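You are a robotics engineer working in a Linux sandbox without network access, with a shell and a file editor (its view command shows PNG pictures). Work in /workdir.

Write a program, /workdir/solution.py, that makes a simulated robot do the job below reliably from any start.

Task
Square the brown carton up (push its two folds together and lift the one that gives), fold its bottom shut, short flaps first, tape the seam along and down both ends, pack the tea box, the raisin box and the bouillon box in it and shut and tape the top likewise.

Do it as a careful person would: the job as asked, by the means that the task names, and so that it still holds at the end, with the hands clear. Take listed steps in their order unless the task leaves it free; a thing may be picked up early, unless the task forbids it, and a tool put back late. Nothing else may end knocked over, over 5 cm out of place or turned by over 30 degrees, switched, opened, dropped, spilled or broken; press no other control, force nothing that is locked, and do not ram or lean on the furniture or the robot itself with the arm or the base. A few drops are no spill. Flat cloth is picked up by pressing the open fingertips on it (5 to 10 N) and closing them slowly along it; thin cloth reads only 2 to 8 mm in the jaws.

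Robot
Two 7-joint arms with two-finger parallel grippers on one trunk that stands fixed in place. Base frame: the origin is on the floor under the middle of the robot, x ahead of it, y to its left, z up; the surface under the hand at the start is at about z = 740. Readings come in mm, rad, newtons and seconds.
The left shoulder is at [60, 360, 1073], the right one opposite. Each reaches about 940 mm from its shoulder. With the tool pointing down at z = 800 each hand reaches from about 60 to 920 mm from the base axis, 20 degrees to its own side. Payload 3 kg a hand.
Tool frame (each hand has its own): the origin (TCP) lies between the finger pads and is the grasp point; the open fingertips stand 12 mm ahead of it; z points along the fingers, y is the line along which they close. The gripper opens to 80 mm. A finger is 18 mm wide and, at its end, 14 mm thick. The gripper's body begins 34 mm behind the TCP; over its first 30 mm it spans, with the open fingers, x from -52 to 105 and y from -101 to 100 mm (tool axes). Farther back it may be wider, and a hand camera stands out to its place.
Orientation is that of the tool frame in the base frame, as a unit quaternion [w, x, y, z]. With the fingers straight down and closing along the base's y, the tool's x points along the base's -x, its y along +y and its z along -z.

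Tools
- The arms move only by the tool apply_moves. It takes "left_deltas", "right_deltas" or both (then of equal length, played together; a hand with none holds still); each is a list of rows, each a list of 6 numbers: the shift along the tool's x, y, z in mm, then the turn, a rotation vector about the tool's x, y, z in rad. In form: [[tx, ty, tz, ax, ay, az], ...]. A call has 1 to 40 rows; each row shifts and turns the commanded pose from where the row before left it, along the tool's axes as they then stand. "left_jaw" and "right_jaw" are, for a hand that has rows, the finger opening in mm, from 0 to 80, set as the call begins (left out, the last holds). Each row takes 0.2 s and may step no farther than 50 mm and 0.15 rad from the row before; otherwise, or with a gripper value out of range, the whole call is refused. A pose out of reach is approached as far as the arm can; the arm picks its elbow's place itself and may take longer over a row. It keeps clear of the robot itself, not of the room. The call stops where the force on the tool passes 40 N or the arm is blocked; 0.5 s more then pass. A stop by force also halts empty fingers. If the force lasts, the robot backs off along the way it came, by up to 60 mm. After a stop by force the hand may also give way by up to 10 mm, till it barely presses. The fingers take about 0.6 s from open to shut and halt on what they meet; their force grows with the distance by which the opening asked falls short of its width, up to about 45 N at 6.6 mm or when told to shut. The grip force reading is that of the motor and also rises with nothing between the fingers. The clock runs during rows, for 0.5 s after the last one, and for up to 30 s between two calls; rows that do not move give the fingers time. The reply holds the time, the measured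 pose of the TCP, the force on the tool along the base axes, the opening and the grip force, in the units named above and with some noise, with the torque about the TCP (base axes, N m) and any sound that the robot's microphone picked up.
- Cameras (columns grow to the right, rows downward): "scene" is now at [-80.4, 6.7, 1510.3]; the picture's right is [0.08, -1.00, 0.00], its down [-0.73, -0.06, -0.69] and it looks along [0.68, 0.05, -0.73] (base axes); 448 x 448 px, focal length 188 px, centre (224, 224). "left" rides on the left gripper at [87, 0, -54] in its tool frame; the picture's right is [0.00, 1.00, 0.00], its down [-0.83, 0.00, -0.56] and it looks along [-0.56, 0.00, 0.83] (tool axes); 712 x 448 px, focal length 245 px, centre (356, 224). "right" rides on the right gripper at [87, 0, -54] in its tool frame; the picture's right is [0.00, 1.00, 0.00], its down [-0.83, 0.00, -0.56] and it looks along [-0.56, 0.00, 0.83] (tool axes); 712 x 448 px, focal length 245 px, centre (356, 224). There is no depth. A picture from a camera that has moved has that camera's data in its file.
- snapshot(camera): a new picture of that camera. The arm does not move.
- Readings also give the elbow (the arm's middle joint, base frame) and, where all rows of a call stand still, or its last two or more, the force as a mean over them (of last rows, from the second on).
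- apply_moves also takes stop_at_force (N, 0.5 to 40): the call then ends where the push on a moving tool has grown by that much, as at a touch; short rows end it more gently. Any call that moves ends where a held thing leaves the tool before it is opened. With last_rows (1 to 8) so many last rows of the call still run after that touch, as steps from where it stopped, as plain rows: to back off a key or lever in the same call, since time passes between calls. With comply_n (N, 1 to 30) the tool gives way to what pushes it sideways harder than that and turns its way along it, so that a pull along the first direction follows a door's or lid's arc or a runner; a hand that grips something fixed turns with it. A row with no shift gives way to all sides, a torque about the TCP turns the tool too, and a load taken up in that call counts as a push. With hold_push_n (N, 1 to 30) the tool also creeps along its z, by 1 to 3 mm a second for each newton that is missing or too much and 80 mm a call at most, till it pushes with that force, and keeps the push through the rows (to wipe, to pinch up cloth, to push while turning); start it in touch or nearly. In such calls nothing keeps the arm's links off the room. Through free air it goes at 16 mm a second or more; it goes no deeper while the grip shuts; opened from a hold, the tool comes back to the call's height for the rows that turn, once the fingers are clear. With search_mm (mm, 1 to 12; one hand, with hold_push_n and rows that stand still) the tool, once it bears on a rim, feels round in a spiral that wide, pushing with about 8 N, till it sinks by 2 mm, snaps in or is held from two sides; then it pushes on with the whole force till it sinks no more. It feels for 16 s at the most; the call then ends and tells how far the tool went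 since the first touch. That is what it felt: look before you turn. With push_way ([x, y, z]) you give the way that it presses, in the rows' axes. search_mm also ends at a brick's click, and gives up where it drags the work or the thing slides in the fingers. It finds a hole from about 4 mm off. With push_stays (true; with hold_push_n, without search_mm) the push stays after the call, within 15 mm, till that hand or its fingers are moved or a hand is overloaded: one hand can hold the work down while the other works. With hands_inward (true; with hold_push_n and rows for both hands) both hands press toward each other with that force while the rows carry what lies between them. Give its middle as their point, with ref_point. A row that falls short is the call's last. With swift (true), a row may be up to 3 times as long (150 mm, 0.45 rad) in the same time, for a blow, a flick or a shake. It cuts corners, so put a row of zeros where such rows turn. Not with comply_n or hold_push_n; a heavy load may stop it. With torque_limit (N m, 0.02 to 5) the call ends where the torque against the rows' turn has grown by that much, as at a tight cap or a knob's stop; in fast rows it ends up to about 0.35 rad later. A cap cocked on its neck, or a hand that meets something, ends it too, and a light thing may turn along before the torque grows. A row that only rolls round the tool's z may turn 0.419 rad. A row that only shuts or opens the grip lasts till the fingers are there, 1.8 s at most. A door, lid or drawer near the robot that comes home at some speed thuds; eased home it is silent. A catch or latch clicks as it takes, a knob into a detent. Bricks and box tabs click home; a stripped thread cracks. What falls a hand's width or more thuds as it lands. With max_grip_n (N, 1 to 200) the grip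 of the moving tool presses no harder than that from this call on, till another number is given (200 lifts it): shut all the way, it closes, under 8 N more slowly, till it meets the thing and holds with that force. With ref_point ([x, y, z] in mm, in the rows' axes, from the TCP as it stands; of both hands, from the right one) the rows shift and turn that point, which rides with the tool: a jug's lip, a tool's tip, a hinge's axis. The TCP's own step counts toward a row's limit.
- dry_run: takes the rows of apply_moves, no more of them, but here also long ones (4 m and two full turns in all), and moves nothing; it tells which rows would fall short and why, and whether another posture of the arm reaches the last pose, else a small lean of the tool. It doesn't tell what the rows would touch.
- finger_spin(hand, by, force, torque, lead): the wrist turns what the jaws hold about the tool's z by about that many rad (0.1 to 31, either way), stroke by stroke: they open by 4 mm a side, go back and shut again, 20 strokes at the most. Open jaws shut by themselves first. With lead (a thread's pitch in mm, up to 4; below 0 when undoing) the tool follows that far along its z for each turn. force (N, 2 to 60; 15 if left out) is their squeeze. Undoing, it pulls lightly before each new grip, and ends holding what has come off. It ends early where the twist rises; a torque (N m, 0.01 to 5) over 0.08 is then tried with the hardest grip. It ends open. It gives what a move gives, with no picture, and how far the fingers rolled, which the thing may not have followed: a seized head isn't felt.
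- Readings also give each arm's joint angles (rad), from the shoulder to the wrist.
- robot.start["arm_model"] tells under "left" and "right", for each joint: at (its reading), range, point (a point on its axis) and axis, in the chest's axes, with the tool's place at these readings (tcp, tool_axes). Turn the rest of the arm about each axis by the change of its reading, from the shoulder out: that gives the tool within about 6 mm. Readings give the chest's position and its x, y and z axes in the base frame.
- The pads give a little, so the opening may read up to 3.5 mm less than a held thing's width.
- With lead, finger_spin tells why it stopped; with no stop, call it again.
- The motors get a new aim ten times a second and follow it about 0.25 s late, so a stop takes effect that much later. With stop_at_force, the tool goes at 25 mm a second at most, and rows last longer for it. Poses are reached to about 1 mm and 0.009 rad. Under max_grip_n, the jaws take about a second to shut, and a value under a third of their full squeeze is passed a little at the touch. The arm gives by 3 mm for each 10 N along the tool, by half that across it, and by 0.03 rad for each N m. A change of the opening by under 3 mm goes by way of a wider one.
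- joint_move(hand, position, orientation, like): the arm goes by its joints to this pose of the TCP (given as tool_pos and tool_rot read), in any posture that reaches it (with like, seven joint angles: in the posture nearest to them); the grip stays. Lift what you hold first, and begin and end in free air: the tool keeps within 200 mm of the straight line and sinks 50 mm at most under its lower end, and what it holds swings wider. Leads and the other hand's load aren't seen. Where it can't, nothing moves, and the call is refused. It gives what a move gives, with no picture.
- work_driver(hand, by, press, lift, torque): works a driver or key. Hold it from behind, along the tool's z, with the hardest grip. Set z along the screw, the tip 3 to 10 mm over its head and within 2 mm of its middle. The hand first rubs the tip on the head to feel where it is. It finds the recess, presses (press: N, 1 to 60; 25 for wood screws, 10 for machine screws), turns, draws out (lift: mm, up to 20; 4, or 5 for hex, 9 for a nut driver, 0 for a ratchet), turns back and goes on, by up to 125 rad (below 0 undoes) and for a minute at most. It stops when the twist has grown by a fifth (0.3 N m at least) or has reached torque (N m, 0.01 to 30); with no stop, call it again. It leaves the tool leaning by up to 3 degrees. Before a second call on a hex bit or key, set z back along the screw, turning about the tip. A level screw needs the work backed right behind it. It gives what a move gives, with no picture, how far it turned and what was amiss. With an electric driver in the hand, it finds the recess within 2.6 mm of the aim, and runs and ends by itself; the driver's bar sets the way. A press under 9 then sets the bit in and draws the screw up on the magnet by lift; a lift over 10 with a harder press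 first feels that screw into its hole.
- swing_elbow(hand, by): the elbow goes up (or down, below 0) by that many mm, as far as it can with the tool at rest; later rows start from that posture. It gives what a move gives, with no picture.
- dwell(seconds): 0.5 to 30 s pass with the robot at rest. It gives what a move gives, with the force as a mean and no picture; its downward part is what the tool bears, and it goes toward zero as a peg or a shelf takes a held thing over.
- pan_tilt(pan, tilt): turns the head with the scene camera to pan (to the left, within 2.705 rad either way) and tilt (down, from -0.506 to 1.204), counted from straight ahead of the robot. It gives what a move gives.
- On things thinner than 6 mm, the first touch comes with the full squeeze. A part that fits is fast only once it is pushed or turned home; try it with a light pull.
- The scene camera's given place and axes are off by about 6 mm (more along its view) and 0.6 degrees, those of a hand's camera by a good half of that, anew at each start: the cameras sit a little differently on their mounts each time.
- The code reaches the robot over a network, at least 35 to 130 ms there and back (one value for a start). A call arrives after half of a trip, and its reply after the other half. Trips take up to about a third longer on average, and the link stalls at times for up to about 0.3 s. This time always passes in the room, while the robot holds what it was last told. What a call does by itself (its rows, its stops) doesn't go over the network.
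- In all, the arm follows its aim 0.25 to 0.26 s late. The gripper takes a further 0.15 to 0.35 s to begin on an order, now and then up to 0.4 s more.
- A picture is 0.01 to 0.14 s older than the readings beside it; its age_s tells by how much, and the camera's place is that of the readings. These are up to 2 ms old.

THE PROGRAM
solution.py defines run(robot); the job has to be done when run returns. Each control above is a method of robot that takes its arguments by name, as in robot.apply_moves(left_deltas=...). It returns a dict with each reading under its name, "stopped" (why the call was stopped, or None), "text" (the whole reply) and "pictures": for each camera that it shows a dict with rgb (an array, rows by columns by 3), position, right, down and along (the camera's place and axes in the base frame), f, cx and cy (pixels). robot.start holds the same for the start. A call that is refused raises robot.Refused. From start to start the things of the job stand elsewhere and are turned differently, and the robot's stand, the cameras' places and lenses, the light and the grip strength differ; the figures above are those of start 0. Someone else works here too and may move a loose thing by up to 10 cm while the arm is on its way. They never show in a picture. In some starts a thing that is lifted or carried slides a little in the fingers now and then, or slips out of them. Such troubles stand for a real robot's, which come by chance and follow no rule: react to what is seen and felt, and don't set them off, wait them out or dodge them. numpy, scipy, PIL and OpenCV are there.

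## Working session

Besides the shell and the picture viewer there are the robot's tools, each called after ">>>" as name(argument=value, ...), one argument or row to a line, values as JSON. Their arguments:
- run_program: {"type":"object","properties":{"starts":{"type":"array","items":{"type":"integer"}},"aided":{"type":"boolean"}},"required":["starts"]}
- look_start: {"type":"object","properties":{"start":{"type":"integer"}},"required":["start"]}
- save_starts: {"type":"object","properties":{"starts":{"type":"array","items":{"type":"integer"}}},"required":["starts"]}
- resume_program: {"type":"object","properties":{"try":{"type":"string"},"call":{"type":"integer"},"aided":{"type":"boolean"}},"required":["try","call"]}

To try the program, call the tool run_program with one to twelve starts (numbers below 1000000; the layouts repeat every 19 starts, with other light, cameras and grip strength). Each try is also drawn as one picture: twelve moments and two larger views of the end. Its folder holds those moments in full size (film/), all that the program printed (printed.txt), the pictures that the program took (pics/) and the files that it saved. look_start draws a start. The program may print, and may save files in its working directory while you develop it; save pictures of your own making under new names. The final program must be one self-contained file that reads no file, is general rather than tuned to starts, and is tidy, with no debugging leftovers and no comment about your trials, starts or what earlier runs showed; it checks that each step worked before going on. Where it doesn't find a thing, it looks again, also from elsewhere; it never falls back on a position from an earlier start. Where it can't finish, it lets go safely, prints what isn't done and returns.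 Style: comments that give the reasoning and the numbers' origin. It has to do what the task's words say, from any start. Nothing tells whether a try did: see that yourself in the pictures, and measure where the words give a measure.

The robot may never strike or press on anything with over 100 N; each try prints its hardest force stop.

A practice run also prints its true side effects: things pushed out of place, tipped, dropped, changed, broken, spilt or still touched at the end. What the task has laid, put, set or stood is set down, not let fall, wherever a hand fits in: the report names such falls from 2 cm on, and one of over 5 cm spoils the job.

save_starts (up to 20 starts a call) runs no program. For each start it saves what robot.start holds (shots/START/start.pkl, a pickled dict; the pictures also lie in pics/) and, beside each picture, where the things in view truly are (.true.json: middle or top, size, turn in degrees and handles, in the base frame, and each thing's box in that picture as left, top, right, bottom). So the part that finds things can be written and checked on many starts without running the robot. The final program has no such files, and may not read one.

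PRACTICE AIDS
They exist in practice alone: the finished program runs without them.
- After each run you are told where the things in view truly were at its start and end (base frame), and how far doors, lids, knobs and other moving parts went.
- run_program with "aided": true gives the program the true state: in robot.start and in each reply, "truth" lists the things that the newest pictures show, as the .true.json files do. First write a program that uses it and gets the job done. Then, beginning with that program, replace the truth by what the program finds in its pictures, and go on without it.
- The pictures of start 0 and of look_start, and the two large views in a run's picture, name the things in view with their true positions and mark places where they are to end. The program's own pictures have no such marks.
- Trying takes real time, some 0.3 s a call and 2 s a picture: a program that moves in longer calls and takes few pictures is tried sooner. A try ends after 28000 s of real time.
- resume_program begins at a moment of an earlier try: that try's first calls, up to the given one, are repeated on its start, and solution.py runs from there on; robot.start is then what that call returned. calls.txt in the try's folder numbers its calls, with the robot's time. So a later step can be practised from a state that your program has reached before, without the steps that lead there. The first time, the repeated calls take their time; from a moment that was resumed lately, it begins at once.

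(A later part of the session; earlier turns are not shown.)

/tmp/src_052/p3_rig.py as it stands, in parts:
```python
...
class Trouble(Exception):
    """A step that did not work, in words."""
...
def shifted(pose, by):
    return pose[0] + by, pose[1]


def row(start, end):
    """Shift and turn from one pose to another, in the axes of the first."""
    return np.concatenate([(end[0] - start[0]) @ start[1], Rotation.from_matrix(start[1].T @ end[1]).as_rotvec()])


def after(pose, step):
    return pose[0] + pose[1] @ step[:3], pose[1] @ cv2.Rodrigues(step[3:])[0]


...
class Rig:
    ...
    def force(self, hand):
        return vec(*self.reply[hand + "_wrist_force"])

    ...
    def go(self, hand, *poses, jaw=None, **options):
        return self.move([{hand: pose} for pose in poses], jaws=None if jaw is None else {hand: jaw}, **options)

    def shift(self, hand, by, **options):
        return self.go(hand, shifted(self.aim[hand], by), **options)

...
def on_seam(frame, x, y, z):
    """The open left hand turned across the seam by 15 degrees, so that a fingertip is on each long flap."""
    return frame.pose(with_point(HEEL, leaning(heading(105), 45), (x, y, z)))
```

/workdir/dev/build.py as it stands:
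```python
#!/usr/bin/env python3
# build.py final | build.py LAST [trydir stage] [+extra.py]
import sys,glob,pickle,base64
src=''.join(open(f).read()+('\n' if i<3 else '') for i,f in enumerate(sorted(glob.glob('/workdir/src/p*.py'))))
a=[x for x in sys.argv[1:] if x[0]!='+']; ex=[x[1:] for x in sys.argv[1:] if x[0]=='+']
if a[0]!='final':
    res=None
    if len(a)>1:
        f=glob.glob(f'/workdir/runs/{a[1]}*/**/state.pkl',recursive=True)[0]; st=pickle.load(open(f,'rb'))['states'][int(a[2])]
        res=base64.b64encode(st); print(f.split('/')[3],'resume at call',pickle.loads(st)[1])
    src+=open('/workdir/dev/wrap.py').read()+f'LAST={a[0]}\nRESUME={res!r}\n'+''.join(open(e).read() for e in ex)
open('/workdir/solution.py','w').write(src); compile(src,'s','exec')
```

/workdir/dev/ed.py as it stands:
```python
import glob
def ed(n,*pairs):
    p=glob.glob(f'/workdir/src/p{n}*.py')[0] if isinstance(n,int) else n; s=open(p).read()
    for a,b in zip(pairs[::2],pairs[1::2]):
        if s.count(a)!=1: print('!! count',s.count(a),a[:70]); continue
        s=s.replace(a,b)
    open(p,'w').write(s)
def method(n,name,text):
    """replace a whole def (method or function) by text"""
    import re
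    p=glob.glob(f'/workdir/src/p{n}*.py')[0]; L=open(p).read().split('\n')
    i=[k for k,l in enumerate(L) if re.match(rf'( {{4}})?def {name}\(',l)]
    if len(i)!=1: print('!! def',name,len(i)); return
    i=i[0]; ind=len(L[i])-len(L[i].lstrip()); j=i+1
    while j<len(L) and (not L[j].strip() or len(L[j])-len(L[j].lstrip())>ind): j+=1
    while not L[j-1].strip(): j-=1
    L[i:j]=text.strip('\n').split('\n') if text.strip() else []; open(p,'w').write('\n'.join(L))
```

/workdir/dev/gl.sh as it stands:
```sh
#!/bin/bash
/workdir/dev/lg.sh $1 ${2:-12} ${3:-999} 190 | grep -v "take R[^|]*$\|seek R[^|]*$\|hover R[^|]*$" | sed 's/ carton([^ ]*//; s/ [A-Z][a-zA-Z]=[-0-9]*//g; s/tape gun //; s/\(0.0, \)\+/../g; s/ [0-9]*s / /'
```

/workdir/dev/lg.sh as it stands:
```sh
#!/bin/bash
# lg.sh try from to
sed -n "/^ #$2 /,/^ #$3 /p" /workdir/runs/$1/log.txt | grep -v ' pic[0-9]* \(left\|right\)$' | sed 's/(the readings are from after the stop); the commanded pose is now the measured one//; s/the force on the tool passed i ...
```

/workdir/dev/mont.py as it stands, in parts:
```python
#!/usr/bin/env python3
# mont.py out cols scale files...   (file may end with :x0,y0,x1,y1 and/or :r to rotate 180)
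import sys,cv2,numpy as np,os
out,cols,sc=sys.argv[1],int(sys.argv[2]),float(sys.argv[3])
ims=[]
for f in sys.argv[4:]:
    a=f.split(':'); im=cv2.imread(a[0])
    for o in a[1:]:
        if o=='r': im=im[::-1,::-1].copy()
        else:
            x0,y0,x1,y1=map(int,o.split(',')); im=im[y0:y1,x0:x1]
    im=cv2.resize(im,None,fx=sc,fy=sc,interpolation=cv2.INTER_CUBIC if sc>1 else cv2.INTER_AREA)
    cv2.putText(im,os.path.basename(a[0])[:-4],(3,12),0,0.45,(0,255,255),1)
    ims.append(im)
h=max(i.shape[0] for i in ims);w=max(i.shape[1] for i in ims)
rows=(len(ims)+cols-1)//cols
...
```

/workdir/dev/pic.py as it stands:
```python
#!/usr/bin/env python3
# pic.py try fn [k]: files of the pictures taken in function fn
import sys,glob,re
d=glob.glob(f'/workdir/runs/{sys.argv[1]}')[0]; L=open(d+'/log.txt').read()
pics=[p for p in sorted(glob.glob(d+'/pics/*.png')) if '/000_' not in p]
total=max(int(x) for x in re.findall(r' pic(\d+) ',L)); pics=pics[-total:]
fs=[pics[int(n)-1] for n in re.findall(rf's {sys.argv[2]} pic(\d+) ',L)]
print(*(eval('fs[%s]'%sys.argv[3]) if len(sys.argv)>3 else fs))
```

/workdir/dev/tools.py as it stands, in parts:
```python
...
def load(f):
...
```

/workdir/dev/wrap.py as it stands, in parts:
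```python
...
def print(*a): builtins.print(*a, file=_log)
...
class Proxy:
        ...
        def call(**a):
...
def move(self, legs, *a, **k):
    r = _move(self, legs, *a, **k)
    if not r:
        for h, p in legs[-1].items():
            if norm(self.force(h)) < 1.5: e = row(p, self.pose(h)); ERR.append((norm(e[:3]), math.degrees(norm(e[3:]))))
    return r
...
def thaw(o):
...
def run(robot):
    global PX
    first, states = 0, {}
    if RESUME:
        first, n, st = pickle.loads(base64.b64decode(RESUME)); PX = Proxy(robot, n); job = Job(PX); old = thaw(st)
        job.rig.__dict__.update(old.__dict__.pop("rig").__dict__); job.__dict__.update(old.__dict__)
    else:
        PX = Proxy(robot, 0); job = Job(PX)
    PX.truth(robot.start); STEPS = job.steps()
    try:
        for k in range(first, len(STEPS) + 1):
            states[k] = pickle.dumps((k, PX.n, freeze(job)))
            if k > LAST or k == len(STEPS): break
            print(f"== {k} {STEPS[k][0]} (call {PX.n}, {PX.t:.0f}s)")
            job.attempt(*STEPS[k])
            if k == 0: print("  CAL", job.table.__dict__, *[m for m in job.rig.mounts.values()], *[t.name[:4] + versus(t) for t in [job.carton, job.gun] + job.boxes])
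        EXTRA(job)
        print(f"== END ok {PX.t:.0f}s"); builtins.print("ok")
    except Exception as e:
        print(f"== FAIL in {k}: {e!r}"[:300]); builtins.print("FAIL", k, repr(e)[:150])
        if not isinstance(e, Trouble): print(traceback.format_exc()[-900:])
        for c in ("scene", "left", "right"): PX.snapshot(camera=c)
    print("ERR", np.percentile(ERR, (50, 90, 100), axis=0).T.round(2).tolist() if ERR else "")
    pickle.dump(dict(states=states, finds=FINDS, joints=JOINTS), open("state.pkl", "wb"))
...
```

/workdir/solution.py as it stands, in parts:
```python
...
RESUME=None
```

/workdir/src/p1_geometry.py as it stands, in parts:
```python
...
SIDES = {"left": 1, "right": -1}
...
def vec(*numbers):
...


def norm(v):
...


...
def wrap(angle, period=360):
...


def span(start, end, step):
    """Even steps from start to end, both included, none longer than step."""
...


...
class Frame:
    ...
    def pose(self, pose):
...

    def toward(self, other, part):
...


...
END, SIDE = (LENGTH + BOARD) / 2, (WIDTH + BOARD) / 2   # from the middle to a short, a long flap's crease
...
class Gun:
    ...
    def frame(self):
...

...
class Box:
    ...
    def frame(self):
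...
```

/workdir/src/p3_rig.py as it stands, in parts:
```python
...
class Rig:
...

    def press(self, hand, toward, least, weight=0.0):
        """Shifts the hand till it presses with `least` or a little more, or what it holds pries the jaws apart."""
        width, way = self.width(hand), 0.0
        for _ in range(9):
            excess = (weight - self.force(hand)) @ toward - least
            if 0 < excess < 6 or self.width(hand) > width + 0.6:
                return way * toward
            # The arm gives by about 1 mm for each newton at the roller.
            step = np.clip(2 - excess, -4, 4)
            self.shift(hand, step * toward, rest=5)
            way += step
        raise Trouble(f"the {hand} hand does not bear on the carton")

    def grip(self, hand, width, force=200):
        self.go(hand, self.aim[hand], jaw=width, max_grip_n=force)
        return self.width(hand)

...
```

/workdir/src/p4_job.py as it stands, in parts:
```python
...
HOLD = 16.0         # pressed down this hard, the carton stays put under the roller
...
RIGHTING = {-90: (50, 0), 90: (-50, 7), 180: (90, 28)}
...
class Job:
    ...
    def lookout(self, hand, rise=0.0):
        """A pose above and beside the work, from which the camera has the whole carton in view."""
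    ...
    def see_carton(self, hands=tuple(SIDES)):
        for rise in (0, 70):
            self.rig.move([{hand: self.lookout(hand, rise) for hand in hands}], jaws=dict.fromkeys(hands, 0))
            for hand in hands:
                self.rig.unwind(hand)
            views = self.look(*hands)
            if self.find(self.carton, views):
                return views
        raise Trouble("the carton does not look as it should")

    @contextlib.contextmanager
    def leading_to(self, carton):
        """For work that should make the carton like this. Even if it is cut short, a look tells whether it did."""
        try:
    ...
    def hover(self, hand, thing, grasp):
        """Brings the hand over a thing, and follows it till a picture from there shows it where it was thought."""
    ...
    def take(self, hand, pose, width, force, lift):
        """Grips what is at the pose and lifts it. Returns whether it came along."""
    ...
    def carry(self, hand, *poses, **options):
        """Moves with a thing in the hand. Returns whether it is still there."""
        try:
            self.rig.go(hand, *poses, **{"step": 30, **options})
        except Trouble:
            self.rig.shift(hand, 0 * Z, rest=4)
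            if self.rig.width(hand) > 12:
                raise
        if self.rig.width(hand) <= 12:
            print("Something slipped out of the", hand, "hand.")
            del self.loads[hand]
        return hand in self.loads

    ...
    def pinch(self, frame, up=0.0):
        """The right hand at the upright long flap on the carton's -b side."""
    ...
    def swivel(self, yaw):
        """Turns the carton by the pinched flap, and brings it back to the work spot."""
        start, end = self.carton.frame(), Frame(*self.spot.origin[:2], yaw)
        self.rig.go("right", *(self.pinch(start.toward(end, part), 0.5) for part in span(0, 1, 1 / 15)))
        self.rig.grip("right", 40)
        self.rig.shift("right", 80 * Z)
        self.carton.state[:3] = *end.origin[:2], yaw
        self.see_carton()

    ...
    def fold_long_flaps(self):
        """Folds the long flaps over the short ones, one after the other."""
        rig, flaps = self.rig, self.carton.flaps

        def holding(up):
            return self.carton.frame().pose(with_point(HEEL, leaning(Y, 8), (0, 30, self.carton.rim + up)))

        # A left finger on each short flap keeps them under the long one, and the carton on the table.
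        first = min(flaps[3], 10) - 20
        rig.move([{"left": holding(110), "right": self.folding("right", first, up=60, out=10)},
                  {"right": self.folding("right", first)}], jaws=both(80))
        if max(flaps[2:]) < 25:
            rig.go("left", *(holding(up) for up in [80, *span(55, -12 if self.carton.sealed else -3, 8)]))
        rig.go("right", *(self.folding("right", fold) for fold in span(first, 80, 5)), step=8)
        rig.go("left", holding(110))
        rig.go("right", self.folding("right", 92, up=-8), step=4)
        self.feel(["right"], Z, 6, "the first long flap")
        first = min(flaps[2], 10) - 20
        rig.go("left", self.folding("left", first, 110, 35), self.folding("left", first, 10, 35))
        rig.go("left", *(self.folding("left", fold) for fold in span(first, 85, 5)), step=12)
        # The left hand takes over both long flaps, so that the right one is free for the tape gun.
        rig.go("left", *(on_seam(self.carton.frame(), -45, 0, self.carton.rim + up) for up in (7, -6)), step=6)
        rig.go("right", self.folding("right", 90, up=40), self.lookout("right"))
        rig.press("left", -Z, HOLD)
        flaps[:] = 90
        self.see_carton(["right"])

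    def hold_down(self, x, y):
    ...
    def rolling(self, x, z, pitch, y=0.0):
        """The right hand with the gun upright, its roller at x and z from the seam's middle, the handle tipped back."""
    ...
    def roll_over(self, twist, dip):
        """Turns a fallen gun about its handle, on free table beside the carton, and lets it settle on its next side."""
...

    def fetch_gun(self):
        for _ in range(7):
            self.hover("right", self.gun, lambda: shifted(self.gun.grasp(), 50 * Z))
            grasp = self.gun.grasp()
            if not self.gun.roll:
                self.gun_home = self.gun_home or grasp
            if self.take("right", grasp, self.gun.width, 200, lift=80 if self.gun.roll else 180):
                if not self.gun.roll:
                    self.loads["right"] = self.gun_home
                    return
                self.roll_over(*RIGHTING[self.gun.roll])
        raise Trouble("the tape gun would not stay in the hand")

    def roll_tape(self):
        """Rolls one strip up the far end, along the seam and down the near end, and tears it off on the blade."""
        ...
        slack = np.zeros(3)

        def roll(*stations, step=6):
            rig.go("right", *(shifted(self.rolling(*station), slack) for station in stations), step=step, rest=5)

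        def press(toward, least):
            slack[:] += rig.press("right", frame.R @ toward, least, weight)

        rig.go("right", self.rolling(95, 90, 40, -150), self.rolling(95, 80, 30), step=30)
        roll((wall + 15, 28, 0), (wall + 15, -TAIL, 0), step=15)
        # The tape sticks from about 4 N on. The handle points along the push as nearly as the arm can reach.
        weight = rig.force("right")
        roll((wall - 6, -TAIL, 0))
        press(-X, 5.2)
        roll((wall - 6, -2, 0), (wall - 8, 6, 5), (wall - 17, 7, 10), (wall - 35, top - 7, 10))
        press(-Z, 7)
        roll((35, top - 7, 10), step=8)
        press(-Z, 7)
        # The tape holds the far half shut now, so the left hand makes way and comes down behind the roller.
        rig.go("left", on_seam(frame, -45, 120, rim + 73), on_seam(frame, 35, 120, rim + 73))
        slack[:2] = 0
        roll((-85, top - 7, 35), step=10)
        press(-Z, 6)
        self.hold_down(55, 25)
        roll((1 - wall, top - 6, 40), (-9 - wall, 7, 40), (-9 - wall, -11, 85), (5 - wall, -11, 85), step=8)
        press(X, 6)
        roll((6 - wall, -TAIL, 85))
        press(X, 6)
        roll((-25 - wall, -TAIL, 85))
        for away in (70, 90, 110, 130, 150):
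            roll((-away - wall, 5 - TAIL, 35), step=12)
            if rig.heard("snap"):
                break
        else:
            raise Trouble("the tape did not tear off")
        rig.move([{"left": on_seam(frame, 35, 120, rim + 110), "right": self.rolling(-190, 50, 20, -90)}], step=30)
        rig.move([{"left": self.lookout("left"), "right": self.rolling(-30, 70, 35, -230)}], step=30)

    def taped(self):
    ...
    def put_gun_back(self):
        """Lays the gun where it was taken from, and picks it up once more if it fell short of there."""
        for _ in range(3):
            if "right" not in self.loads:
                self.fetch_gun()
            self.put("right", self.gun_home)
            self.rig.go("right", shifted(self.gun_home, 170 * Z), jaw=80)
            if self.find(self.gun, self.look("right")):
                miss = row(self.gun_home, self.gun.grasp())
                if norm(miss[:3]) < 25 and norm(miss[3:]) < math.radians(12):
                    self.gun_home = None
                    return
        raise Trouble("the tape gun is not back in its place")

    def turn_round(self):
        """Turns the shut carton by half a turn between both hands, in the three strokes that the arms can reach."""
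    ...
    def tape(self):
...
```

```bash
cd /workdir; cat > /tmp/e.py <<'E'
import sys; sys.path.insert(0,'/workdir/dev')
from ed import *
method(3,'press','''
    def press(self, hand, toward, least, weight=0.0):
        """Shifts the hand till it presses with `least` or a little more, or what it holds pries the jaws apart."""
        # The arm gives by about 1 mm for each newton at the roller, and by less than half that at the fingers.
        width, give, way, step = self.width(hand), 1.0, 0.0, 0.0
        for _ in range(9):
            lack = least + 2.5 - (weight - self.force(hand)) @ toward
            if abs(lack) < 2.5 or self.width(hand) > width + 0.6:
                return way * toward
            if lack * step < 0:
                give /= 2.5
            step = np.clip(give * lack, -4, 4)
            self.shift(hand, step * toward, rest=5)
            way += step
        raise Trouble(f"the {hand} hand does not bear on the carton")
''')
ed(3,'''            for hand in hands:
                # Rows count from the commanded pose. After a stop that is where the hand stands. An unloaded
                # hand is within 1 mm of it, so leaning on the reading then keeps errors from adding up.
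                trust = 1 if stop or short else vec(0.5, 0.5, 0.5, 0.1, 0.1, 0.1) * (norm(self.force(hand)) < 1.5)
                self.aim[hand] = after(part[-1][hand], trust * row(part[-1][hand], self.pose(hand)))
            if stop and "as much as was asked" in stop:
                return True
            if stop or short and max(norm(self.aim[hand][0] - part[-1][hand][0]) for hand in hands) > 20:
                raise Trouble(stop or "a pose is out of reach")
''','''            # Rows count from the commanded poses. After a stop those are where the hands stand.
            if stop:
                self.aim = {hand: self.pose(hand) for hand in SIDES}
                if "as much as was asked" in stop:
                    return True
                raise Trouble(stop)
            for hand in hands:
                # An unloaded hand is within 1 mm of its pose, so leaning on the reading keeps errors from adding up.
                trust = 1 if short else vec(0.5, 0.5, 0.5, 0.1, 0.1, 0.1) * (norm(self.force(hand)) < 1.5)
                self.aim[hand] = after(part[-1][hand], trust * row(part[-1][hand], self.pose(hand)))
            if short and max(norm(self.aim[hand][0] - part[-1][hand][0]) for hand in hands) > 20:
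                raise Trouble("a pose is out of reach")
''')
ed(4,'''            self.rig.shift(hand, 0 * Z, rest=4)
''','''            self.rig.call(self.rig.robot.dwell, seconds=1)
''','''        rig.go("right", self.rolling(95, 90, 40, -150), self.rolling(95, 80, 30), step=30)
''','''        rig.press("left", -Z, HOLD)
''','''        weight = rig.force("right")
''','''        weight, width = rig.force("right"), rig.width("right")
''','''        roll((wall - 6, -2, 0), (wall - 8, 6, 5), (wall - 17, 7, 10), (wall - 35, top - 7, 10))
''','''        roll((wall - 6, -2, 0), (wall - 8, 6, 5), (wall - 17, 8, 8), (wall - 28, top - 6, 8))
        # In a weak grip the gun gives way, and the roller stays caught on the edge till it is eased up.
        while (rig.force("right") - weight) @ frame.R @ X > 3 or rig.width("right") > width + 1:
            slack[2] += 2.5
            if slack[2] > 18:
                raise Trouble("the roller does not get over the edge")
            roll((wall - 28, top - 6, 8))
''','roll((35, top - 7, 10), step=8)','roll((35, top - 6, 8), step=8)','roll((-85, top - 7, 35), step=10)','roll((-85, top - 6, 14), step=10)',
'self.hold_down(55, 25)','self.hold_down(55, 48)','roll((1 - wall, top - 6, 40),','roll((1 - wall, top - 5, 30),',
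'''        rig.move([{"left": on_seam(frame, 35, 120, rim + 110), "right": self.rolling(-190, 50, 20, -90)}], step=30)
        rig.move([{"left": self.lookout("left"), "right": self.rolling(-30, 70, 35, -230)}], step=30)
''','''        rig.go("left", on_seam(frame, 35, 120, rim + 110), self.lookout("left"))
        self.carry("right", self.rolling(-190, 50, 20, -90), self.rolling(-30, 70, 35, -230))
''')
method(4,'fetch_gun','''
    def fetch_gun(self, *poses):
        """Takes the gun up and carries it through the poses. After a slip it is found, set right and taken again."""
        for _ in range(9):
            self.hover("right", self.gun, lambda: shifted(self.gun.grasp(), 50 * Z))
            grasp = self.gun.grasp()
            if self.gun.roll:
                if self.take("right", grasp, self.gun.width, 200, lift=80):
                    self.roll_over(*RIGHTING[self.gun.roll])
            else:
                self.gun_home = self.gun_home or grasp
                if self.take("right", grasp, self.gun.width, 200, lift=180) and self.carry("right", *poses):
                    self.loads["right"] = self.gun_home
                    return
        raise Trouble("the tape gun would not stay in the hand")
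''')
ed(4,'''            self.fetch_gun()
            self.roll_tape()''','''            self.fetch_gun(self.rolling(95, 90, 40, -150), self.rolling(95, 80, 30))
            self.roll_tape()''')
E
python3 /tmp/e.py; dev/lg.sh 057_start50 108 125 170 | grep "FIND\|gun(" | sed 's/q\[[^]]*\]//; s/L([^ ]* //' | head -8; dev/gl.sh 057_start61 153 182 | sed 's/q\[[^]]*\]*//; s/F([^)]*)//' | grep "gun(" | cut -c1-150; python3 dev/build.py 8 057_start57 8
```

```text
  FIND#108 carton ok  (643,-21,-5,88,90,90,90,90) err(-2.6 0.9 -1.4)
  FIND#110 tape gun ok  (744,-386,7,0) err(-6.5 116.2 -3.5)
 #111 234s hover R(705,-408,927)w80 | gun(745,-386,769)y7 
  FIND#112 tape gun ok  (745,-386,8,0) err(-0.2 0.1 0.6)
 #114 238s take R(706,-407,768)F(0,0,2)w38 | gun(745,-386,770)y7t1 
 #115 240s take R(706,-407,768)F(0,-1,3)w22 | gun(744,-384,770)y8t1 
 #116 242s take R(707,-408,946)F(0,1,-3)w22 | gun(745,-385,948)y8t1 
 #117 246s roll_tape R(675,-24,1172)F(0,-1,-4)w22 | gun(710,-29,1145)y-8t89 
 #153 lower R(716,-589,810)w0 heard=thud STOP stopped in row 20 (right hand): the held thing left the tool; the commanded pose is now the measured one
 #162 take R(718,-717,845)w22 | gun(783,-716,848)y16t177 
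 #163 lower R(689,-480,896)w22 | gun(736,-479,851)y0t90 
 #164 lower R(688,-480,863)w22 TOUCH | gun(736,-480,818)y0t90 
 #165 release R(689,-480,863)w80 | gun(718,-479,812)y0t90 
 #166 roll_over R(688,-631,981)w80 | gun(674,-575,793)y55t90 
 #167 hover R(690,-465,926)w80 | gun(661,-593,789)y55t90 
 #177 take R(642,-632,873)w0 STOP stopped in row 3 (right hand): the held thing left the tool; the commanded pose is now the measured one | gun(792,-6
057_start57 resume at call 135
```

```bash
cd /workdir; python3 - <<'E'
import sys; sys.path.insert(0,'/workdir/dev')
from ed import *
ed('/workdir/dev/build.py','''    res=None
    if len(a)>1:
        f=glob.glob(f'/workdir/runs/{a[1]}*/**/state.pkl',recursive=True)[0]; st=pickle.load(open(f,'rb'))['states'][int(a[2])]
        res=base64.b64encode(st); print''','''    res=[]
    for t,k in zip(a[1::2],a[2::2]):
        f=glob.glob(f'/workdir/runs/{t}*/**/state.pkl',recursive=True)[0]; st=pickle.load(open(f,'rb'))['states'][int(k)]
        res.append(base64.b64encode(st)); print''')
ed('/workdir/dev/wrap.py','first, n, st = pickle.loads(base64.b64decode(RESUME));','first, n, st = min((pickle.loads(base64.b64decode(r)) for r in RESUME), key=lambda e: sum(norm((thaw(e[2]).rig.aim[h][0] - robot.start[h + "_tool_pos"])[:2]) for h in SIDES));',
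'    if not r:\n        for h, p','    if not r and legs:\n        for h, p')
E
python3 dev/build.py 8 057_start57 8 057_start59 8
```

```text
057_start57 resume at call 135
057_start59 resume at call 124
```

>>> resume_program(
  try="057_start57",
  call=135,
  aided=true,
)

```text
start 57: the program ran to its end; ended at 386 s after 47 calls; force stops 0; side effects: none; picture: runs/058_start57/film.png
truly, at the start (base frame, mm): brown carton middle [747.0, -211.0, 742.0], turned -86.0 degrees; tea box middle [683.0, 53.0, 760.0], turned -179.0 degrees; brown carton inside top [703.0, -215.0, 818.0], turned -86.0 degrees; raisin box middle [811.0, -19.0, 755.0], turned 80.0 degrees; bouillon box middle [698.0, 194.0, 756.0], turned -52.0 degrees; brown carton back bottom flap middle [670.0, -368.0, 751.0], turned to 0.0 degrees (shut 90.0, open 0.0); brown carton front bottom flap middle [658.0, -218.0, 742.0], turned to 0.0 degrees (shut 90.0, open 0.0); brown carton left bottom flap middle [660.0, -188.0, 748.0], turned to 0.0 degrees (shut 90.0, open 0.0); brown carton back wall middle [759.0, -361.0, 751.0], turned to 178.0 degrees (shut 90.0, open 0.0); brown carton left wall middle [745.0, -181.0, 748.0], turned to 2.0 degrees (shut 90.0, open 0.0); brown carton left top flap middle [829.0, -175.0, 748.0], turned to 0.0 degrees (shut 90.0, open 0.0); brown carton back top flap middle [847.0, -354.0, 751.0], turned to 0.0 degrees (shut 90.0, open 0.0); brown carton front top flap middle [836.0, -205.0, 742.0], turned to 0.0 degrees (shut 90.0, open 0.0)
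truly, at the end (base frame, mm): brown carton middle [647.0, 78.0, 866.0], turned 176.0 degrees; tea box middle [572.0, 323.0, 760.0], turned 90.0 degrees; brown carton inside top [642.0, 1.0, 911.0], turned 176.0 degrees; raisin box middle [702.0, 335.0, 755.0], turned 90.0 degrees; bouillon box middle [637.0, 252.0, 756.0], turned -90.0 degrees; brown carton front bottom flap middle [644.0, 40.0, 917.0], turned to 90.3 degrees (shut 90.0, open 0.0); brown carton right bottom flap middle [570.0, 5.0, 913.0], turned to 90.0 degrees (shut 90.0, open 0.0); brown carton back bottom flap middle [633.0, -37.0, 917.0], turned to 90.1 degrees (shut 90.0, open 0.0); brown carton left bottom flap middle [707.0, -2.0, 913.0], turned to 90.0 degrees (shut 90.0, open 0.0); brown carton back wall middle [630.0, -75.0, 866.0], turned to 92.5 degrees (shut 90.0, open 0.0); brown carton right wall middle [532.0, 9.0, 866.0], turned to 87.5 degrees (shut 90.0, open 0.0); brown carton left wall middle [745.0, -6.0, 866.0], turned to 87.5 degrees (shut 90.0, open 0.0); brown carton front top flap middle [647.0, 77.0, 778.0], turned to 1.8 degrees (shut 90.0, open 0.0); brown carton right top flap middle [532.0, 9.0, 782.0], turned to -0.0 degrees (shut 90.0, open 0.0); brown carton back top flap middle [630.0, -75.0, 778.0], turned to -0.0 degrees (shut 90.0, open 0.0); brown carton left top flap middle [745.0, -6.0, 782.0], turned to 0.0 degrees (shut 90.0, open 0.0)
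truly, parts that move: brown carton back bottom flap turns from 90 (shut) to 0 (open) degrees: 0 at the start, -0.6 to 90.3 on the way, 90.1 at the end; brown carton front bottom flap turns from 90 (shut) to 0 (open) degrees: 0 at the start, -0.7 to 90.3 on the way, 90.3 at the end; brown carton left bottom flap turns from 90 (shut) to 0 (open) degrees: 0 at the start, 0 to 114.6 on the way, 90 at the end; brown carton back wall turns from 90 (shut) to 0 (open) degrees: 178 at the start, 46.5 to 178 on the way, 92.5 at the end; brown carton left wall turns from 90 (shut) to 0 (open) degrees: 2 at the start, 2 to 133.5 on the way, 87.5 at the end; brown carton left top flap turns from 90 (shut) to 0 (open) degrees: 0 at the start, 0 to 0 on the way, 0 at the end; brown carton back top flap turns from 90 (shut) to 0 (open) degrees: 0 at the start, -0.2 to 2.7 on the way, -0 at the end; brown carton front top flap turns from 90 (shut) to 0 (open) degrees: 0 at the start, -1.1 to 3.5 on the way, 1.8 at the end
ok
```

>>> resume_program(
  try="057_start59",
  call=124,
  aided=true,
)

```text
start 59: the program ran to its end; ended at 339 s after 39 calls; force stops 0; side effects: none; picture: runs/059_start59/film.png
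truly, at the start (base frame, mm): brown carton middle [651.0, -151.0, 742.0], turned -89.0 degrees; tea box middle [619.0, 147.0, 760.0], turned -176.0 degrees; brown carton inside top [606.0, -152.0, 818.0], turned -89.0 degrees; raisin box middle [745.0, 49.0, 755.0], turned 168.0 degrees; bouillon box middle [765.0, 165.0, 756.0], turned -156.0 degrees; brown carton back bottom flap middle [566.0, -303.0, 751.0], turned to 0.0 degrees (shut 90.0, open 0.0); brown carton back wall middle [655.0, -301.0, 751.0], turned to 178.0 degrees (shut 90.0, open 0.0); brown carton front bottom flap middle [562.0, -153.0, 742.0], turned to 0.0 degrees (shut 90.0, open 0.0); brown carton left bottom flap middle [565.0, -123.0, 748.0], turned to 0.0 degrees (shut 90.0, open 0.0); brown carton left wall middle [650.0, -121.0, 748.0], turned to 2.0 degrees (shut 90.0, open 0.0); brown carton back top flap middle [744.0, -298.0, 751.0], turned to 0.0 degrees (shut 90.0, open 0.0); brown carton front top flap middle [740.0, -149.0, 742.0], turned to 0.0 degrees (shut 90.0, open 0.0); brown carton left top flap middle [735.0, -119.0, 748.0], turned to 0.0 degrees (shut 90.0, open 0.0); red tape gun middle [768.0, -516.0, 769.0], turned 24.0 degrees
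truly, at the end (base frame, mm): brown carton middle [649.0, 54.0, 866.0], turned -178.0 degrees; tea box middle [570.0, 398.0, 760.0], turned 90.0 degrees; brown carton inside top [651.0, -23.0, 911.0], turned -178.0 degrees; raisin box middle [571.0, 279.0, 755.0], turned 90.0 degrees; bouillon box middle [650.0, 404.0, 756.0], turned 90.0 degrees; brown carton front bottom flap middle [650.0, 15.0, 917.0], turned to 90.3 degrees (shut 90.0, open 0.0); brown carton back bottom flap middle [646.0, -62.0, 917.0], turned to 90.1 degrees (shut 90.0, open 0.0); brown carton right bottom flap middle [580.0, -27.0, 913.0], turned to 90.0 degrees (shut 90.0, open 0.0); brown carton back wall middle [648.0, -100.0, 866.0], turned to 92.5 degrees (shut 90.0, open 0.0); brown carton left bottom flap middle [717.0, -19.0, 913.0], turned to 90.0 degrees (shut 90.0, open 0.0); brown carton right wall middle [541.0, -27.0, 866.0], turned to 87.5 degrees (shut 90.0, open 0.0); brown carton left wall middle [755.0, -20.0, 866.0], turned to 87.5 degrees (shut 90.0, open 0.0); brown carton front top flap middle [649.0, 53.0, 778.0], turned to 1.4 degrees (shut 90.0, open 0.0); brown carton back top flap middle [648.0, -101.0, 778.0], turned to -0.8 degrees (shut 90.0, open 0.0); brown carton right top flap middle [541.0, -27.0, 782.0], turned to 0.0 degrees (shut 90.0, open 0.0); brown carton left top flap middle [755.0, -20.0, 782.0], turned to 0.0 degrees (shut 90.0, open 0.0)
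truly, parts that move: brown carton back bottom flap turns from 90 (shut) to 0 (open) degrees: 0 at the start, -0.9 to 90.3 on the way, 90.1 at the end; brown carton back wall turns from 90 (shut) to 0 (open) degrees: 178 at the start, 48.6 to 178 on the way, 92.5 at the end; brown carton front bottom flap turns from 90 (shut) to 0 (open) degrees: 0 at the start, -1 to 90.3 on the way, 90.3 at the end; brown carton left bottom flap turns from 90 (shut) to 0 (open) degrees: 0 at the start, 0 to 115.1 on the way, 90 at the end; brown carton left wall turns from 90 (shut) to 0 (open) degrees: 2 at the start, 2 to 131.4 on the way, 87.5 at the end; brown carton back top flap turns from 90 (shut) to 0 (open) degrees: 0 at the start, -0.8 to 3 on the way, -0.8 at the end; brown carton front top flap turns from 90 (shut) to 0 (open) degrees: 0 at the start, -1.7 to 2.8 on the way, 1.4 at the end; brown carton left top flap turns from 90 (shut) to 0 (open) degrees: 0 at the start, 0 to 0 on the way, 0 at the end
ok
```

```bash
cd /workdir; cat > dev/tp.sh <<'E'
#!/bin/bash
# tp.sh try: compact view of the taping
grep "roll_tape\|press.* R(\|^TAPE\|turn_round\|Trying\|== .*\(tape\|END\|FAIL\)" /workdir/runs/$1/log.txt | sed -n '/^[TR=]/{s/^/\n/;s/$/\n/;p;d}; s/.* turn_round.*/T/p; s/.*R(\([0-9]*\),[-0-9]*,\([0-9]*\))\(F([^)]*)\)\?w\([0-9]*\)\(.*\(snap\)\)\?.*/\1,\2\3w\4\6/p' | sed 's/F(\([-0-9]*\),[-0-9]*,/(\1,/; s/w22//' | tr '\n' ' ' | sed 's/  /\n/g'; echo
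E
chmod +x dev/tp.sh; for d in $(ls runs | tail -2); do echo $d; dev/tp.sh $d; done
```

```text
058_start57
 == 8 tape the bottom (call 135, 0s)
808,1055(-1,-3) 788,1055(3,-5) 784,1055(4,-4) 782,1055(4,-3) 779,1055(5,-4)w23 731,1111(6,-3)w24 731,1114(4,-2)w24 730,1117(3,-1)w24 730,1118(2,-1)w24 730,1120(0,-4) 729,1120(0,4) 729,1119(0,8) 676,1119(3,7) 674,1119(0,8) 545,1118(1,8) 544,1118(2,7) 544,1118(1,7) 343,958(-9,-3) 343,958(-8,-3) 344,924(-8,-4)w23 316,925(1,-4)w23 373,1049(0,-4) 353,1048(1,-4)snap 508,1156(0,-4)
TAPE [0.6, 0.57, 0.48, 0.59, 0.62, 0.61, 0.6] [0.48, 0.68]
 == END ok 386s

059_start59
 == 8 tape the bottom (call 124, 0s)
820,1054(-1,-4) 800,1056(3,-4) 797,1056(5,-4) 748,1115(0,6) 690,1115(2,5) 690,1115(-1,6) 555,1115(2,6) 555,1115(1,6) 353,955(-6,-5) 354,955(-7,-5) 355,955(-10,-4) 356,920(-11,-4) 328,920(0,-4) 386,1046(-1,-3) 366,1046(0,-4)snap 540,1156(0,-4)
TAPE [0.63, 0.6, 0.56, 0.56, 0.53, 0.49, 0.38] [0.33, 0.46]
 == END ok 339s
```

```bash
cd /workdir; python3 dev/mont.py m 3 0.9 $(for t in 058_start57 059_start59; do for f in $(python3 dev/pic.py $t see_carton -1:) $(python3 dev/pic.py $t taped); do echo $f:130,20,600,330; done; done)
```

```text
(no output)
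```

View /workdir/pics/m.png

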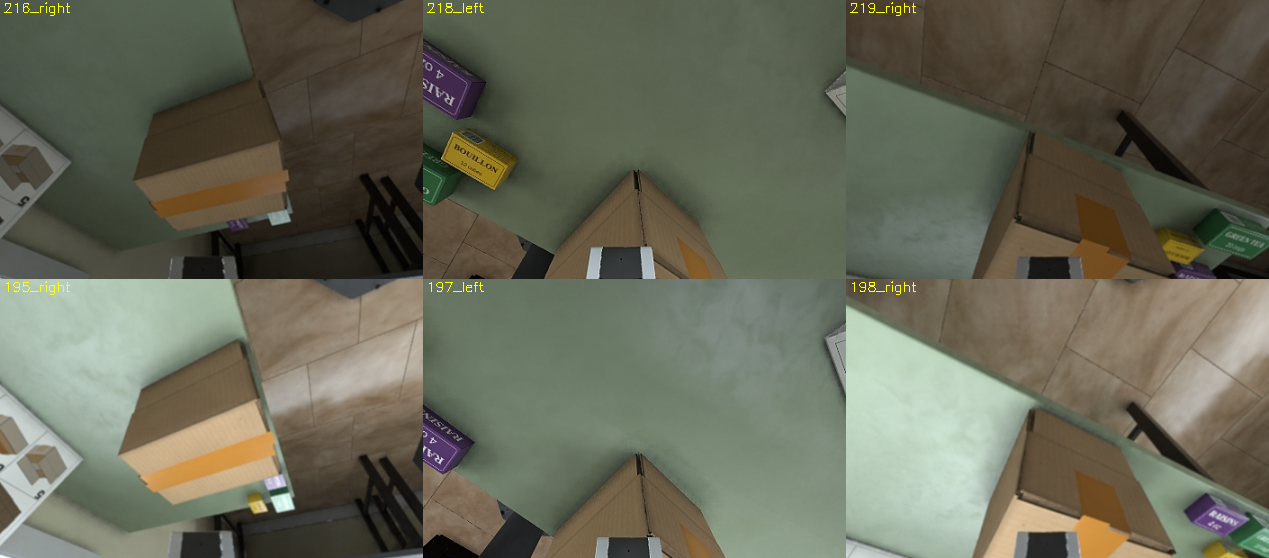

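```bash
cd /workdir; python3 dev/mont.py m 3 2 $(for t in 058_start57 059_start59 057_start58; do a=($(python3 dev/pic.py $t taped)); echo ${a[1]}:330,190,530,370; done; for t in 058_start57 059_start59 057_start58; do a=($(python3 dev/pic.py $t taped)); echo ${a[0]}:360,250,560,430; done)
```

```text
(no output)
```

View /workdir/pics/m.png

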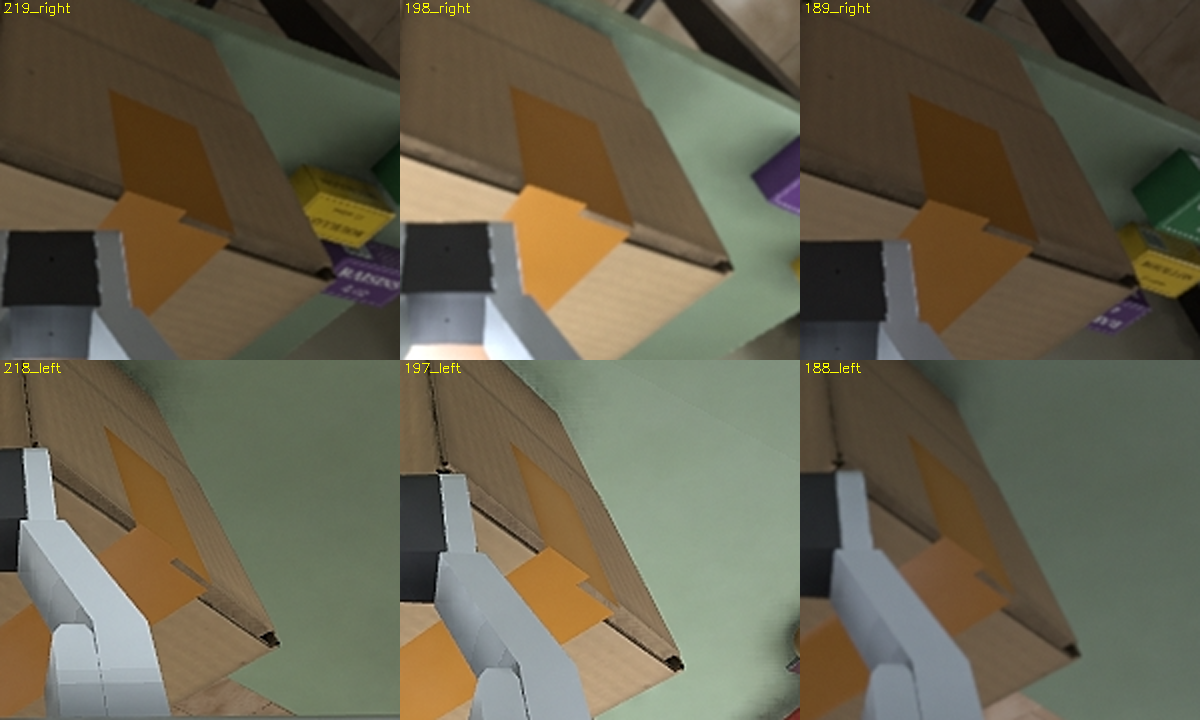

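```bash
cd /workdir; python3 - <<'E'
import pickle
for t in ('057_start58','057_start60','057_start61','052_start45'):
    s=pickle.load(open(f'/workdir/runs/{t}/state.pkl','rb'))
    marks={pickle.loads(v)[1]:k for k,v in s['states'].items()}
    print(t,[(f['n'],marks.get(f['n'],''),f['truth']['brown carton left wall']['now'],round(f['after'][3],1)) for f in s['finds'] if f['cls']=='Carton' and f['after'][3]<150][:9])
E
grep -h "square.*LW\|short_flaps.*LW\|see_carton.*LW\|swivel.*LW" runs/057_start58/log.txt | cut -c1-200 | head
```

```text
057_start58 [(78, 3, 62.5, np.float64(117.7)), (85, 4, 81.2, np.float64(81.5)), (91, 5, 89.3, np.float64(89.7)), (97, 6, 89.0, np.float64(89.1)), (106, 7, 87.0, np.float64(86.1)), (118, 8, 87.4, np.float64(88.3)), (152, '', 87.4, np.float64(86.0)), (164, 10, 87.4, np.float64(91.4)), (172, 11, 87.4, np.float64(91.2))]
057_start60 [(70, 3, 64.0, np.float64(115.7)), (77, 4, 82.6, np.float64(82.8)), (83, 5, 89.7, np.float64(89.7)), (89, 6, 89.0, np.float64(89.2)), (98, 7, 87.0, np.float64(86.8)), (111, 8, 87.4, np.float64(88.6)), (147, '', 87.4, np.float64(87.1)), (159, 10, 87.4, np.float64(92.5)), (167, 11, 87.5, np.float64(92.1))]
057_start61 [(70, 3, 59.7, np.float64(120.7)), (78, 4, 79.0, np.float64(79.0)), (84, '', 92.8, np.float64(92.9)), (90, '', 93.5, np.float64(93.9)), (96, 5, 89.3, np.float64(89.8)), (102, 6, 87.6, np.float64(87.9)), (111, 7, 87.0, np.float64(87.1)), (125, 8, 87.4, np.float64(88.6)), (196, '', 87.5, np.float64(87.3))]
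052_start45 [(77, 3, 59.4, np.float64(120.3)), (85, 4, 78.8, np.float64(78.7)), (91, 5, 91.6, np.float64(91.9)), (97, 6, 88.3, np.float64(89.4)), (106, 7, 86.8, np.float64(86.7)), (122, 8, 87.4, np.float64(88.4)), (158, '', 87.4, np.float64(87.5)), (171, 10, 87.4, np.float64(92.4)), (180, 11, 87.5, np.float64(92.1))]
 #87 163s square L(736,67,869)F(4,6,0)w79 R(608,-131,868)F(-4,-6,0)w80 | carton(595,-34,867)y-130t90 LW=132 
 #88 169s square L(664,161,1044)w80 R(679,-227,1044)w80 | carton(592,-31,866)y-90t90 LW=89 
 #101 196s swivel R(675,-107,968)w3 | carton(681,47,867)y180t90 LW=87 Ft=1 
```

```bash
cd /workdir; cat > /tmp/e.py <<'E'
import sys; sys.path.insert(0,'/workdir/dev')
from ed import *
ed(4,'''        self.rig.go("right", *(self.pinch(start.toward(end, part), 0.5) for part in span(0, 1, 1 / 15)))
''','''        # The table's drag skews an open sleeve by 3 degrees; going a little too far and back undoes that.
        self.rig.go("right", *(self.pinch(start.toward(end, part), 0.5) for part in [*span(0, 1.04, 0.07), 1.04, 1.02, 1]))
''')
E
python3 /tmp/e.py; cat > dev/x_turn.py <<'E'
def EXTRA(job):
    job.turn_round(); job.tape()
E
python3 dev/build.py 8 058_start57 9 057_start60 20 +dev/x_turn.py; tail -2 runs/058_start57/calls.txt
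```

```text
058_start57 resume at call 182
057_start60 resume at call 297
181 383.0 s snapshot
182 385.9 s apply_moves
```

>>> resume_program(
  try="058_start57",
  call=182,
  aided=true,
)

```text
start 57: the program ran to its end; ended at 422 s after 14 calls; force stops 0; side effects: carton right is still touched; carton left is still touched; picture: runs/060_start57/film.png
truly, at the start (base frame, mm): brown carton middle [747.0, -211.0, 742.0], turned -86.0 degrees; tea box middle [683.0, 53.0, 760.0], turned -179.0 degrees; brown carton inside top [703.0, -215.0, 818.0], turned -86.0 degrees; raisin box middle [811.0, -19.0, 755.0], turned 80.0 degrees; bouillon box middle [698.0, 194.0, 756.0], turned -52.0 degrees; brown carton back bottom flap middle [670.0, -368.0, 751.0], turned to 0.0 degrees (shut 90.0, open 0.0); brown carton front bottom flap middle [658.0, -218.0, 742.0], turned to 0.0 degrees (shut 90.0, open 0.0); brown carton left bottom flap middle [660.0, -188.0, 748.0], turned to 0.0 degrees (shut 90.0, open 0.0); brown carton back wall middle [759.0, -361.0, 751.0], turned to 178.0 degrees (shut 90.0, open 0.0); brown carton left wall middle [745.0, -181.0, 748.0], turned to 2.0 degrees (shut 90.0, open 0.0); brown carton left top flap middle [829.0, -175.0, 748.0], turned to 0.0 degrees (shut 90.0, open 0.0); brown carton back top flap middle [847.0, -354.0, 751.0], turned to 0.0 degrees (shut 90.0, open 0.0); brown carton front top flap middle [836.0, -205.0, 742.0], turned to 0.0 degrees (shut 90.0, open 0.0)
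truly, at the end (base frame, mm): brown carton middle [564.0, -48.0, 867.0], turned -75.0 degrees; tea box middle [572.0, 323.0, 760.0], turned 90.0 degrees; brown carton inside top [638.0, -28.0, 912.0], turned -75.0 degrees; brown carton right wall middle [666.0, -135.0, 868.0], turned to 87.5 degrees (shut 90.0, open 0.0); brown carton left wall middle [612.0, 72.0, 866.0], turned to 87.5 degrees (shut 90.0, open 0.0); brown carton right top flap middle [666.0, -135.0, 783.0], turned to -0.0 degrees (shut 90.0, open 0.0); brown carton left top flap middle [612.0, 71.0, 781.0], turned to 0.0 degrees (shut 90.0, open 0.0); brown carton back bottom flap middle [677.0, -25.0, 918.0], turned to 90.0 degrees (shut 90.0, open 0.0); brown carton front bottom flap middle [601.0, -38.0, 917.0], turned to 90.2 degrees (shut 90.0, open 0.0); brown carton back wall middle [714.0, -15.0, 867.0], turned to 92.5 degrees (shut 90.0, open 0.0); brown carton back top flap middle [713.0, -16.0, 778.0], turned to 1.0 degrees (shut 90.0, open 0.0); brown carton front top flap middle [565.0, -48.0, 778.0], turned to 1.6 degrees (shut 90.0, open 0.0); leaflet middle [1079.0, -270.0, 873.0], turned -90.0 degrees
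truly, parts that move: brown carton back bottom flap turns from 90 (shut) to 0 (open) degrees: 0 at the start, 0 to 90.3 on the way, 90 at the end; brown carton front bottom flap turns from 90 (shut) to 0 (open) degrees: 0 at the start, 0 to 90.3 on the way, 90.2 at the end; brown carton left bottom flap turns from 90 (shut) to 0 (open) degrees: 0 at the start, 0 to 90 on the way, 89.9 at the end; brown carton back wall turns from 90 (shut) to 0 (open) degrees: 178 at the start, 92.5 to 178 on the way, 92.5 at the end; brown carton left wall turns from 90 (shut) to 0 (open) degrees: 2 at the start, 2 to 87.5 on the way, 87.5 at the end; brown carton left top flap turns from 90 (shut) to 0 (open) degrees: 0 at the start, 0 to 0 on the way, 0 at the end; brown carton back top flap turns from 90 (shut) to 0 (open) degrees: 0 at the start, 0 to 2.3 on the way, 1 at the end; brown carton front top flap turns from 90 (shut) to 0 (open) degrees: 0 at the start, 0 to 1.6 on the way, 1.6 at the end
FAIL 9 Trouble('a pose is out of reach')
```

>>> resume_program(
  try="057_start60",
  call=297,
  aided=true,
)

```text
start 60: the program ran to its end; ended at 809 s after 69 calls; force stops 0; side effects: none; picture: runs/061_start60/film.png
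truly, at the start (base frame, mm): brown carton middle [690.0, -118.0, 742.0], turned -78.0 degrees; tea box middle [630.0, 177.0, 760.0], turned 78.0 degrees; brown carton inside top [646.0, -127.0, 818.0], turned -78.0 degrees; raisin box middle [734.0, 76.0, 755.0], turned 23.0 degrees; bouillon box middle [729.0, 185.0, 756.0], turned -151.0 degrees; brown carton back bottom flap middle [634.0, -283.0, 751.0], turned to 0.0 degrees (shut 90.0, open 0.0); brown carton back wall middle [721.0, -265.0, 751.0], turned to 178.0 degrees (shut 90.0, open 0.0); red tape gun middle [736.0, -501.0, 769.0], turned 15.0 degrees; brown carton front bottom flap middle [603.0, -136.0, 742.0], turned to 0.0 degrees (shut 90.0, open 0.0); brown carton back top flap middle [808.0, -246.0, 751.0], turned to 0.0 degrees (shut 90.0, open 0.0); brown carton left bottom flap middle [601.0, -106.0, 748.0], turned to 0.0 degrees (shut 90.0, open 0.0); brown carton left wall middle [684.0, -89.0, 748.0], turned to 2.0 degrees (shut 90.0, open 0.0); brown carton front top flap middle [777.0, -100.0, 742.0], turned to 0.0 degrees (shut 90.0, open 0.0); brown carton left top flap middle [767.0, -71.0, 748.0], turned to 0.0 degrees (shut 90.0, open 0.0)
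truly, at the end (base frame, mm): brown carton middle [650.0, -104.0, 792.0], turned 180.0 degrees; brown carton back top flap middle [644.0, 12.0, 843.0], turned to 90.3 degrees (shut 90.0, open 0.0); brown carton front top flap middle [650.0, -66.0, 843.0], turned to 90.2 degrees (shut 90.0, open 0.0); brown carton right top flap middle [578.0, -25.0, 839.0], turned to 90.0 degrees (shut 90.0, open 0.0); brown carton back wall middle [644.0, 50.0, 792.0], turned to 92.6 degrees (shut 90.0, open 0.0); brown carton left top flap middle [715.0, -29.0, 839.0], turned to 90.0 degrees (shut 90.0, open 0.0); brown carton right wall middle [540.0, -27.0, 792.0], turned to 87.4 degrees (shut 90.0, open 0.0); brown carton left wall middle [754.0, -27.0, 792.0], turned to 87.4 degrees (shut 90.0, open 0.0)
truly, parts that move: brown carton back bottom flap turns from 90 (shut) to 0 (open) degrees: 0 at the start, -0.8 to 90.3 on the way, 90 at the end; brown carton back wall turns from 90 (shut) to 0 (open) degrees: 178 at the start, 49.5 to 178 on the way, 92.6 at the end; brown carton front bottom flap turns from 90 (shut) to 0 (open) degrees: 0 at the start, -1.2 to 90.3 on the way, 90 at the end; brown carton back top flap turns from 90 (shut) to 0 (open) degrees: 0 at the start, -1.3 to 90.3 on the way, 90.3 at the end; brown carton left bottom flap turns from 90 (shut) to 0 (open) degrees: 0 at the start, 0 to 112.9 on the way, 89.7 at the end; brown carton left wall turns from 90 (shut) to 0 (open) degrees: 2 at the start, 2 to 130.5 on the way, 87.4 at the end; brown carton front top flap turns from 90 (shut) to 0 (open) degrees: 0 at the start, -127.4 to 90.3 on the way, 90.2 at the end; brown carton left top flap turns from 90 (shut) to 0 (open) degrees: 0 at the start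, -114.5 to 112.8 on the way, 90 at the end
ok
```

```bash
cd /workdir; for d in $(ls runs | tail -2); do echo $d; grep "turn_round.*F(\|turn_round.*>>\|STOP\|FIND.*carton" runs/$d/log.txt | sed 's/ [0-9]*s turn_round//; s/w50//g' | cut -c1-200; dev/tp.sh $d; done
```

```text
060_start57
 #184 L(644,94,877)F(0,8,0) R(630,-92,877)F(-1,-8,1) | carton(648,77,867)y176t90 
 #185 L(576,31,878)F(-8,6,0) R(713,-95,879)F(8,-6,-1) | carton(592,24,867)y-132t89 leaflet(1079,-270,873)y-90 
  FIND#190 carton ok q[0.93] (646,-30,48,89,90,90,87,88) err(-0.5 -0.6 -0.1)
 #192 L(728,65,878)F(5,10,-1)w51 R(565,-121,878)F(-6,-8,1)w51 | carton(590,24,867)y-131t90 
 #193 L(608,90,879)F(-2,12,2) R(668,-151,878)F(4,-13,1) | carton(564,-48,867)y-75t90 Ft=2  >> right hand out of reach, approached as far as the arm can: row 13 (row 13: joint 5, 6 at its end (1 is at 
T T T T T T T
== FAIL in 9: Trouble('a pose is out of reach')

061_start60
 #299 L(638,73,803)F(-2,8,1) R(643,-114,806)F(-2,-8,5)
 #300 L(577,31,805)F(-8,8,0) R(714,-95,807)F(8,-7,-1) | carton(588,18,792)y47t89 tea(646,-30,766)y138t4 raisin(605,-72,763)y-42t1 bouillon(691,18,764)y138t1 
  FIND#305 carton ok q[0.91] (646,-30,48,93,92,90,87,89) err(-0.2 0.4 -0.2)
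 #307 L(730,64,807)F(8,6,0)w51 R(563,-120,806)F(-9,-6,2) | carton(588,20,793)y48t90 tea(647,-28,766)y138t4 raisin(607,-70,762)y-41 bouillon(691,22,764)y139t1 
 #308 L(563,60,805)F(-7,7,-3) R(726,-125,805)F(6,-7,0) | carton(590,-81,793)y129t90 tea(646,-30,766)y-140t4 raisin(682,-76,763)y40 bouillon(604,22,765)y-140t1 
  FIND#314 carton ok q[0.94] (647,-29,-50,92,92,91,87,88) err(-0.4 0.2 -0.1)
 #316 L(719,35,805)F(8,6,-1) R(577,-87,804)F(-8,-5,0) | carton(593,-80,792)y130t90 tea(648,-28,765)y-139t4 raisin(685,-74,762)y41 bouillon(605,23,763)y-139 
 #317 L(645,64,803)F(-1,8,-3) R(645,-123,804)F(2,-8,0) | carton(650,-106,793)y179t90 tea(648,-30,765)y-90t4 raisin(706,-33,762)y90 bouillon(581,-29,763)y-90 
  FIND#322 carton ok q[0.97] (648,-30,-1,92,93,91,87,89) err(-0.3 -0.4 0.4)
  FIND#362 carton ok q[0.96] (647,-27,0,92,93,91,88,88) err(-0.3 -0.1 -0.2)
T T T T T T T T T T T T 817,979(0,-4) 796,982(5,-5) 747,1042(2,7) 691,1042(1,6) 691,1042(-1,6) 552,1042(1,10) 551,1042(1,3) 350,886(-8,-3) 350,886(-8,-4) 350,852(-6,-4) 351,852(-11,-2) 351,852(-9,-3) 325,852(0,-4) 381,976(-1,-4) 362,977(0,-5)snap 540,1085(1,-3)
TAPE [0.57, 0.54, 0.53, 0.57, 0.54, 0.43, 0.21] [0.46, 0.57]
 == END ok 809s
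```

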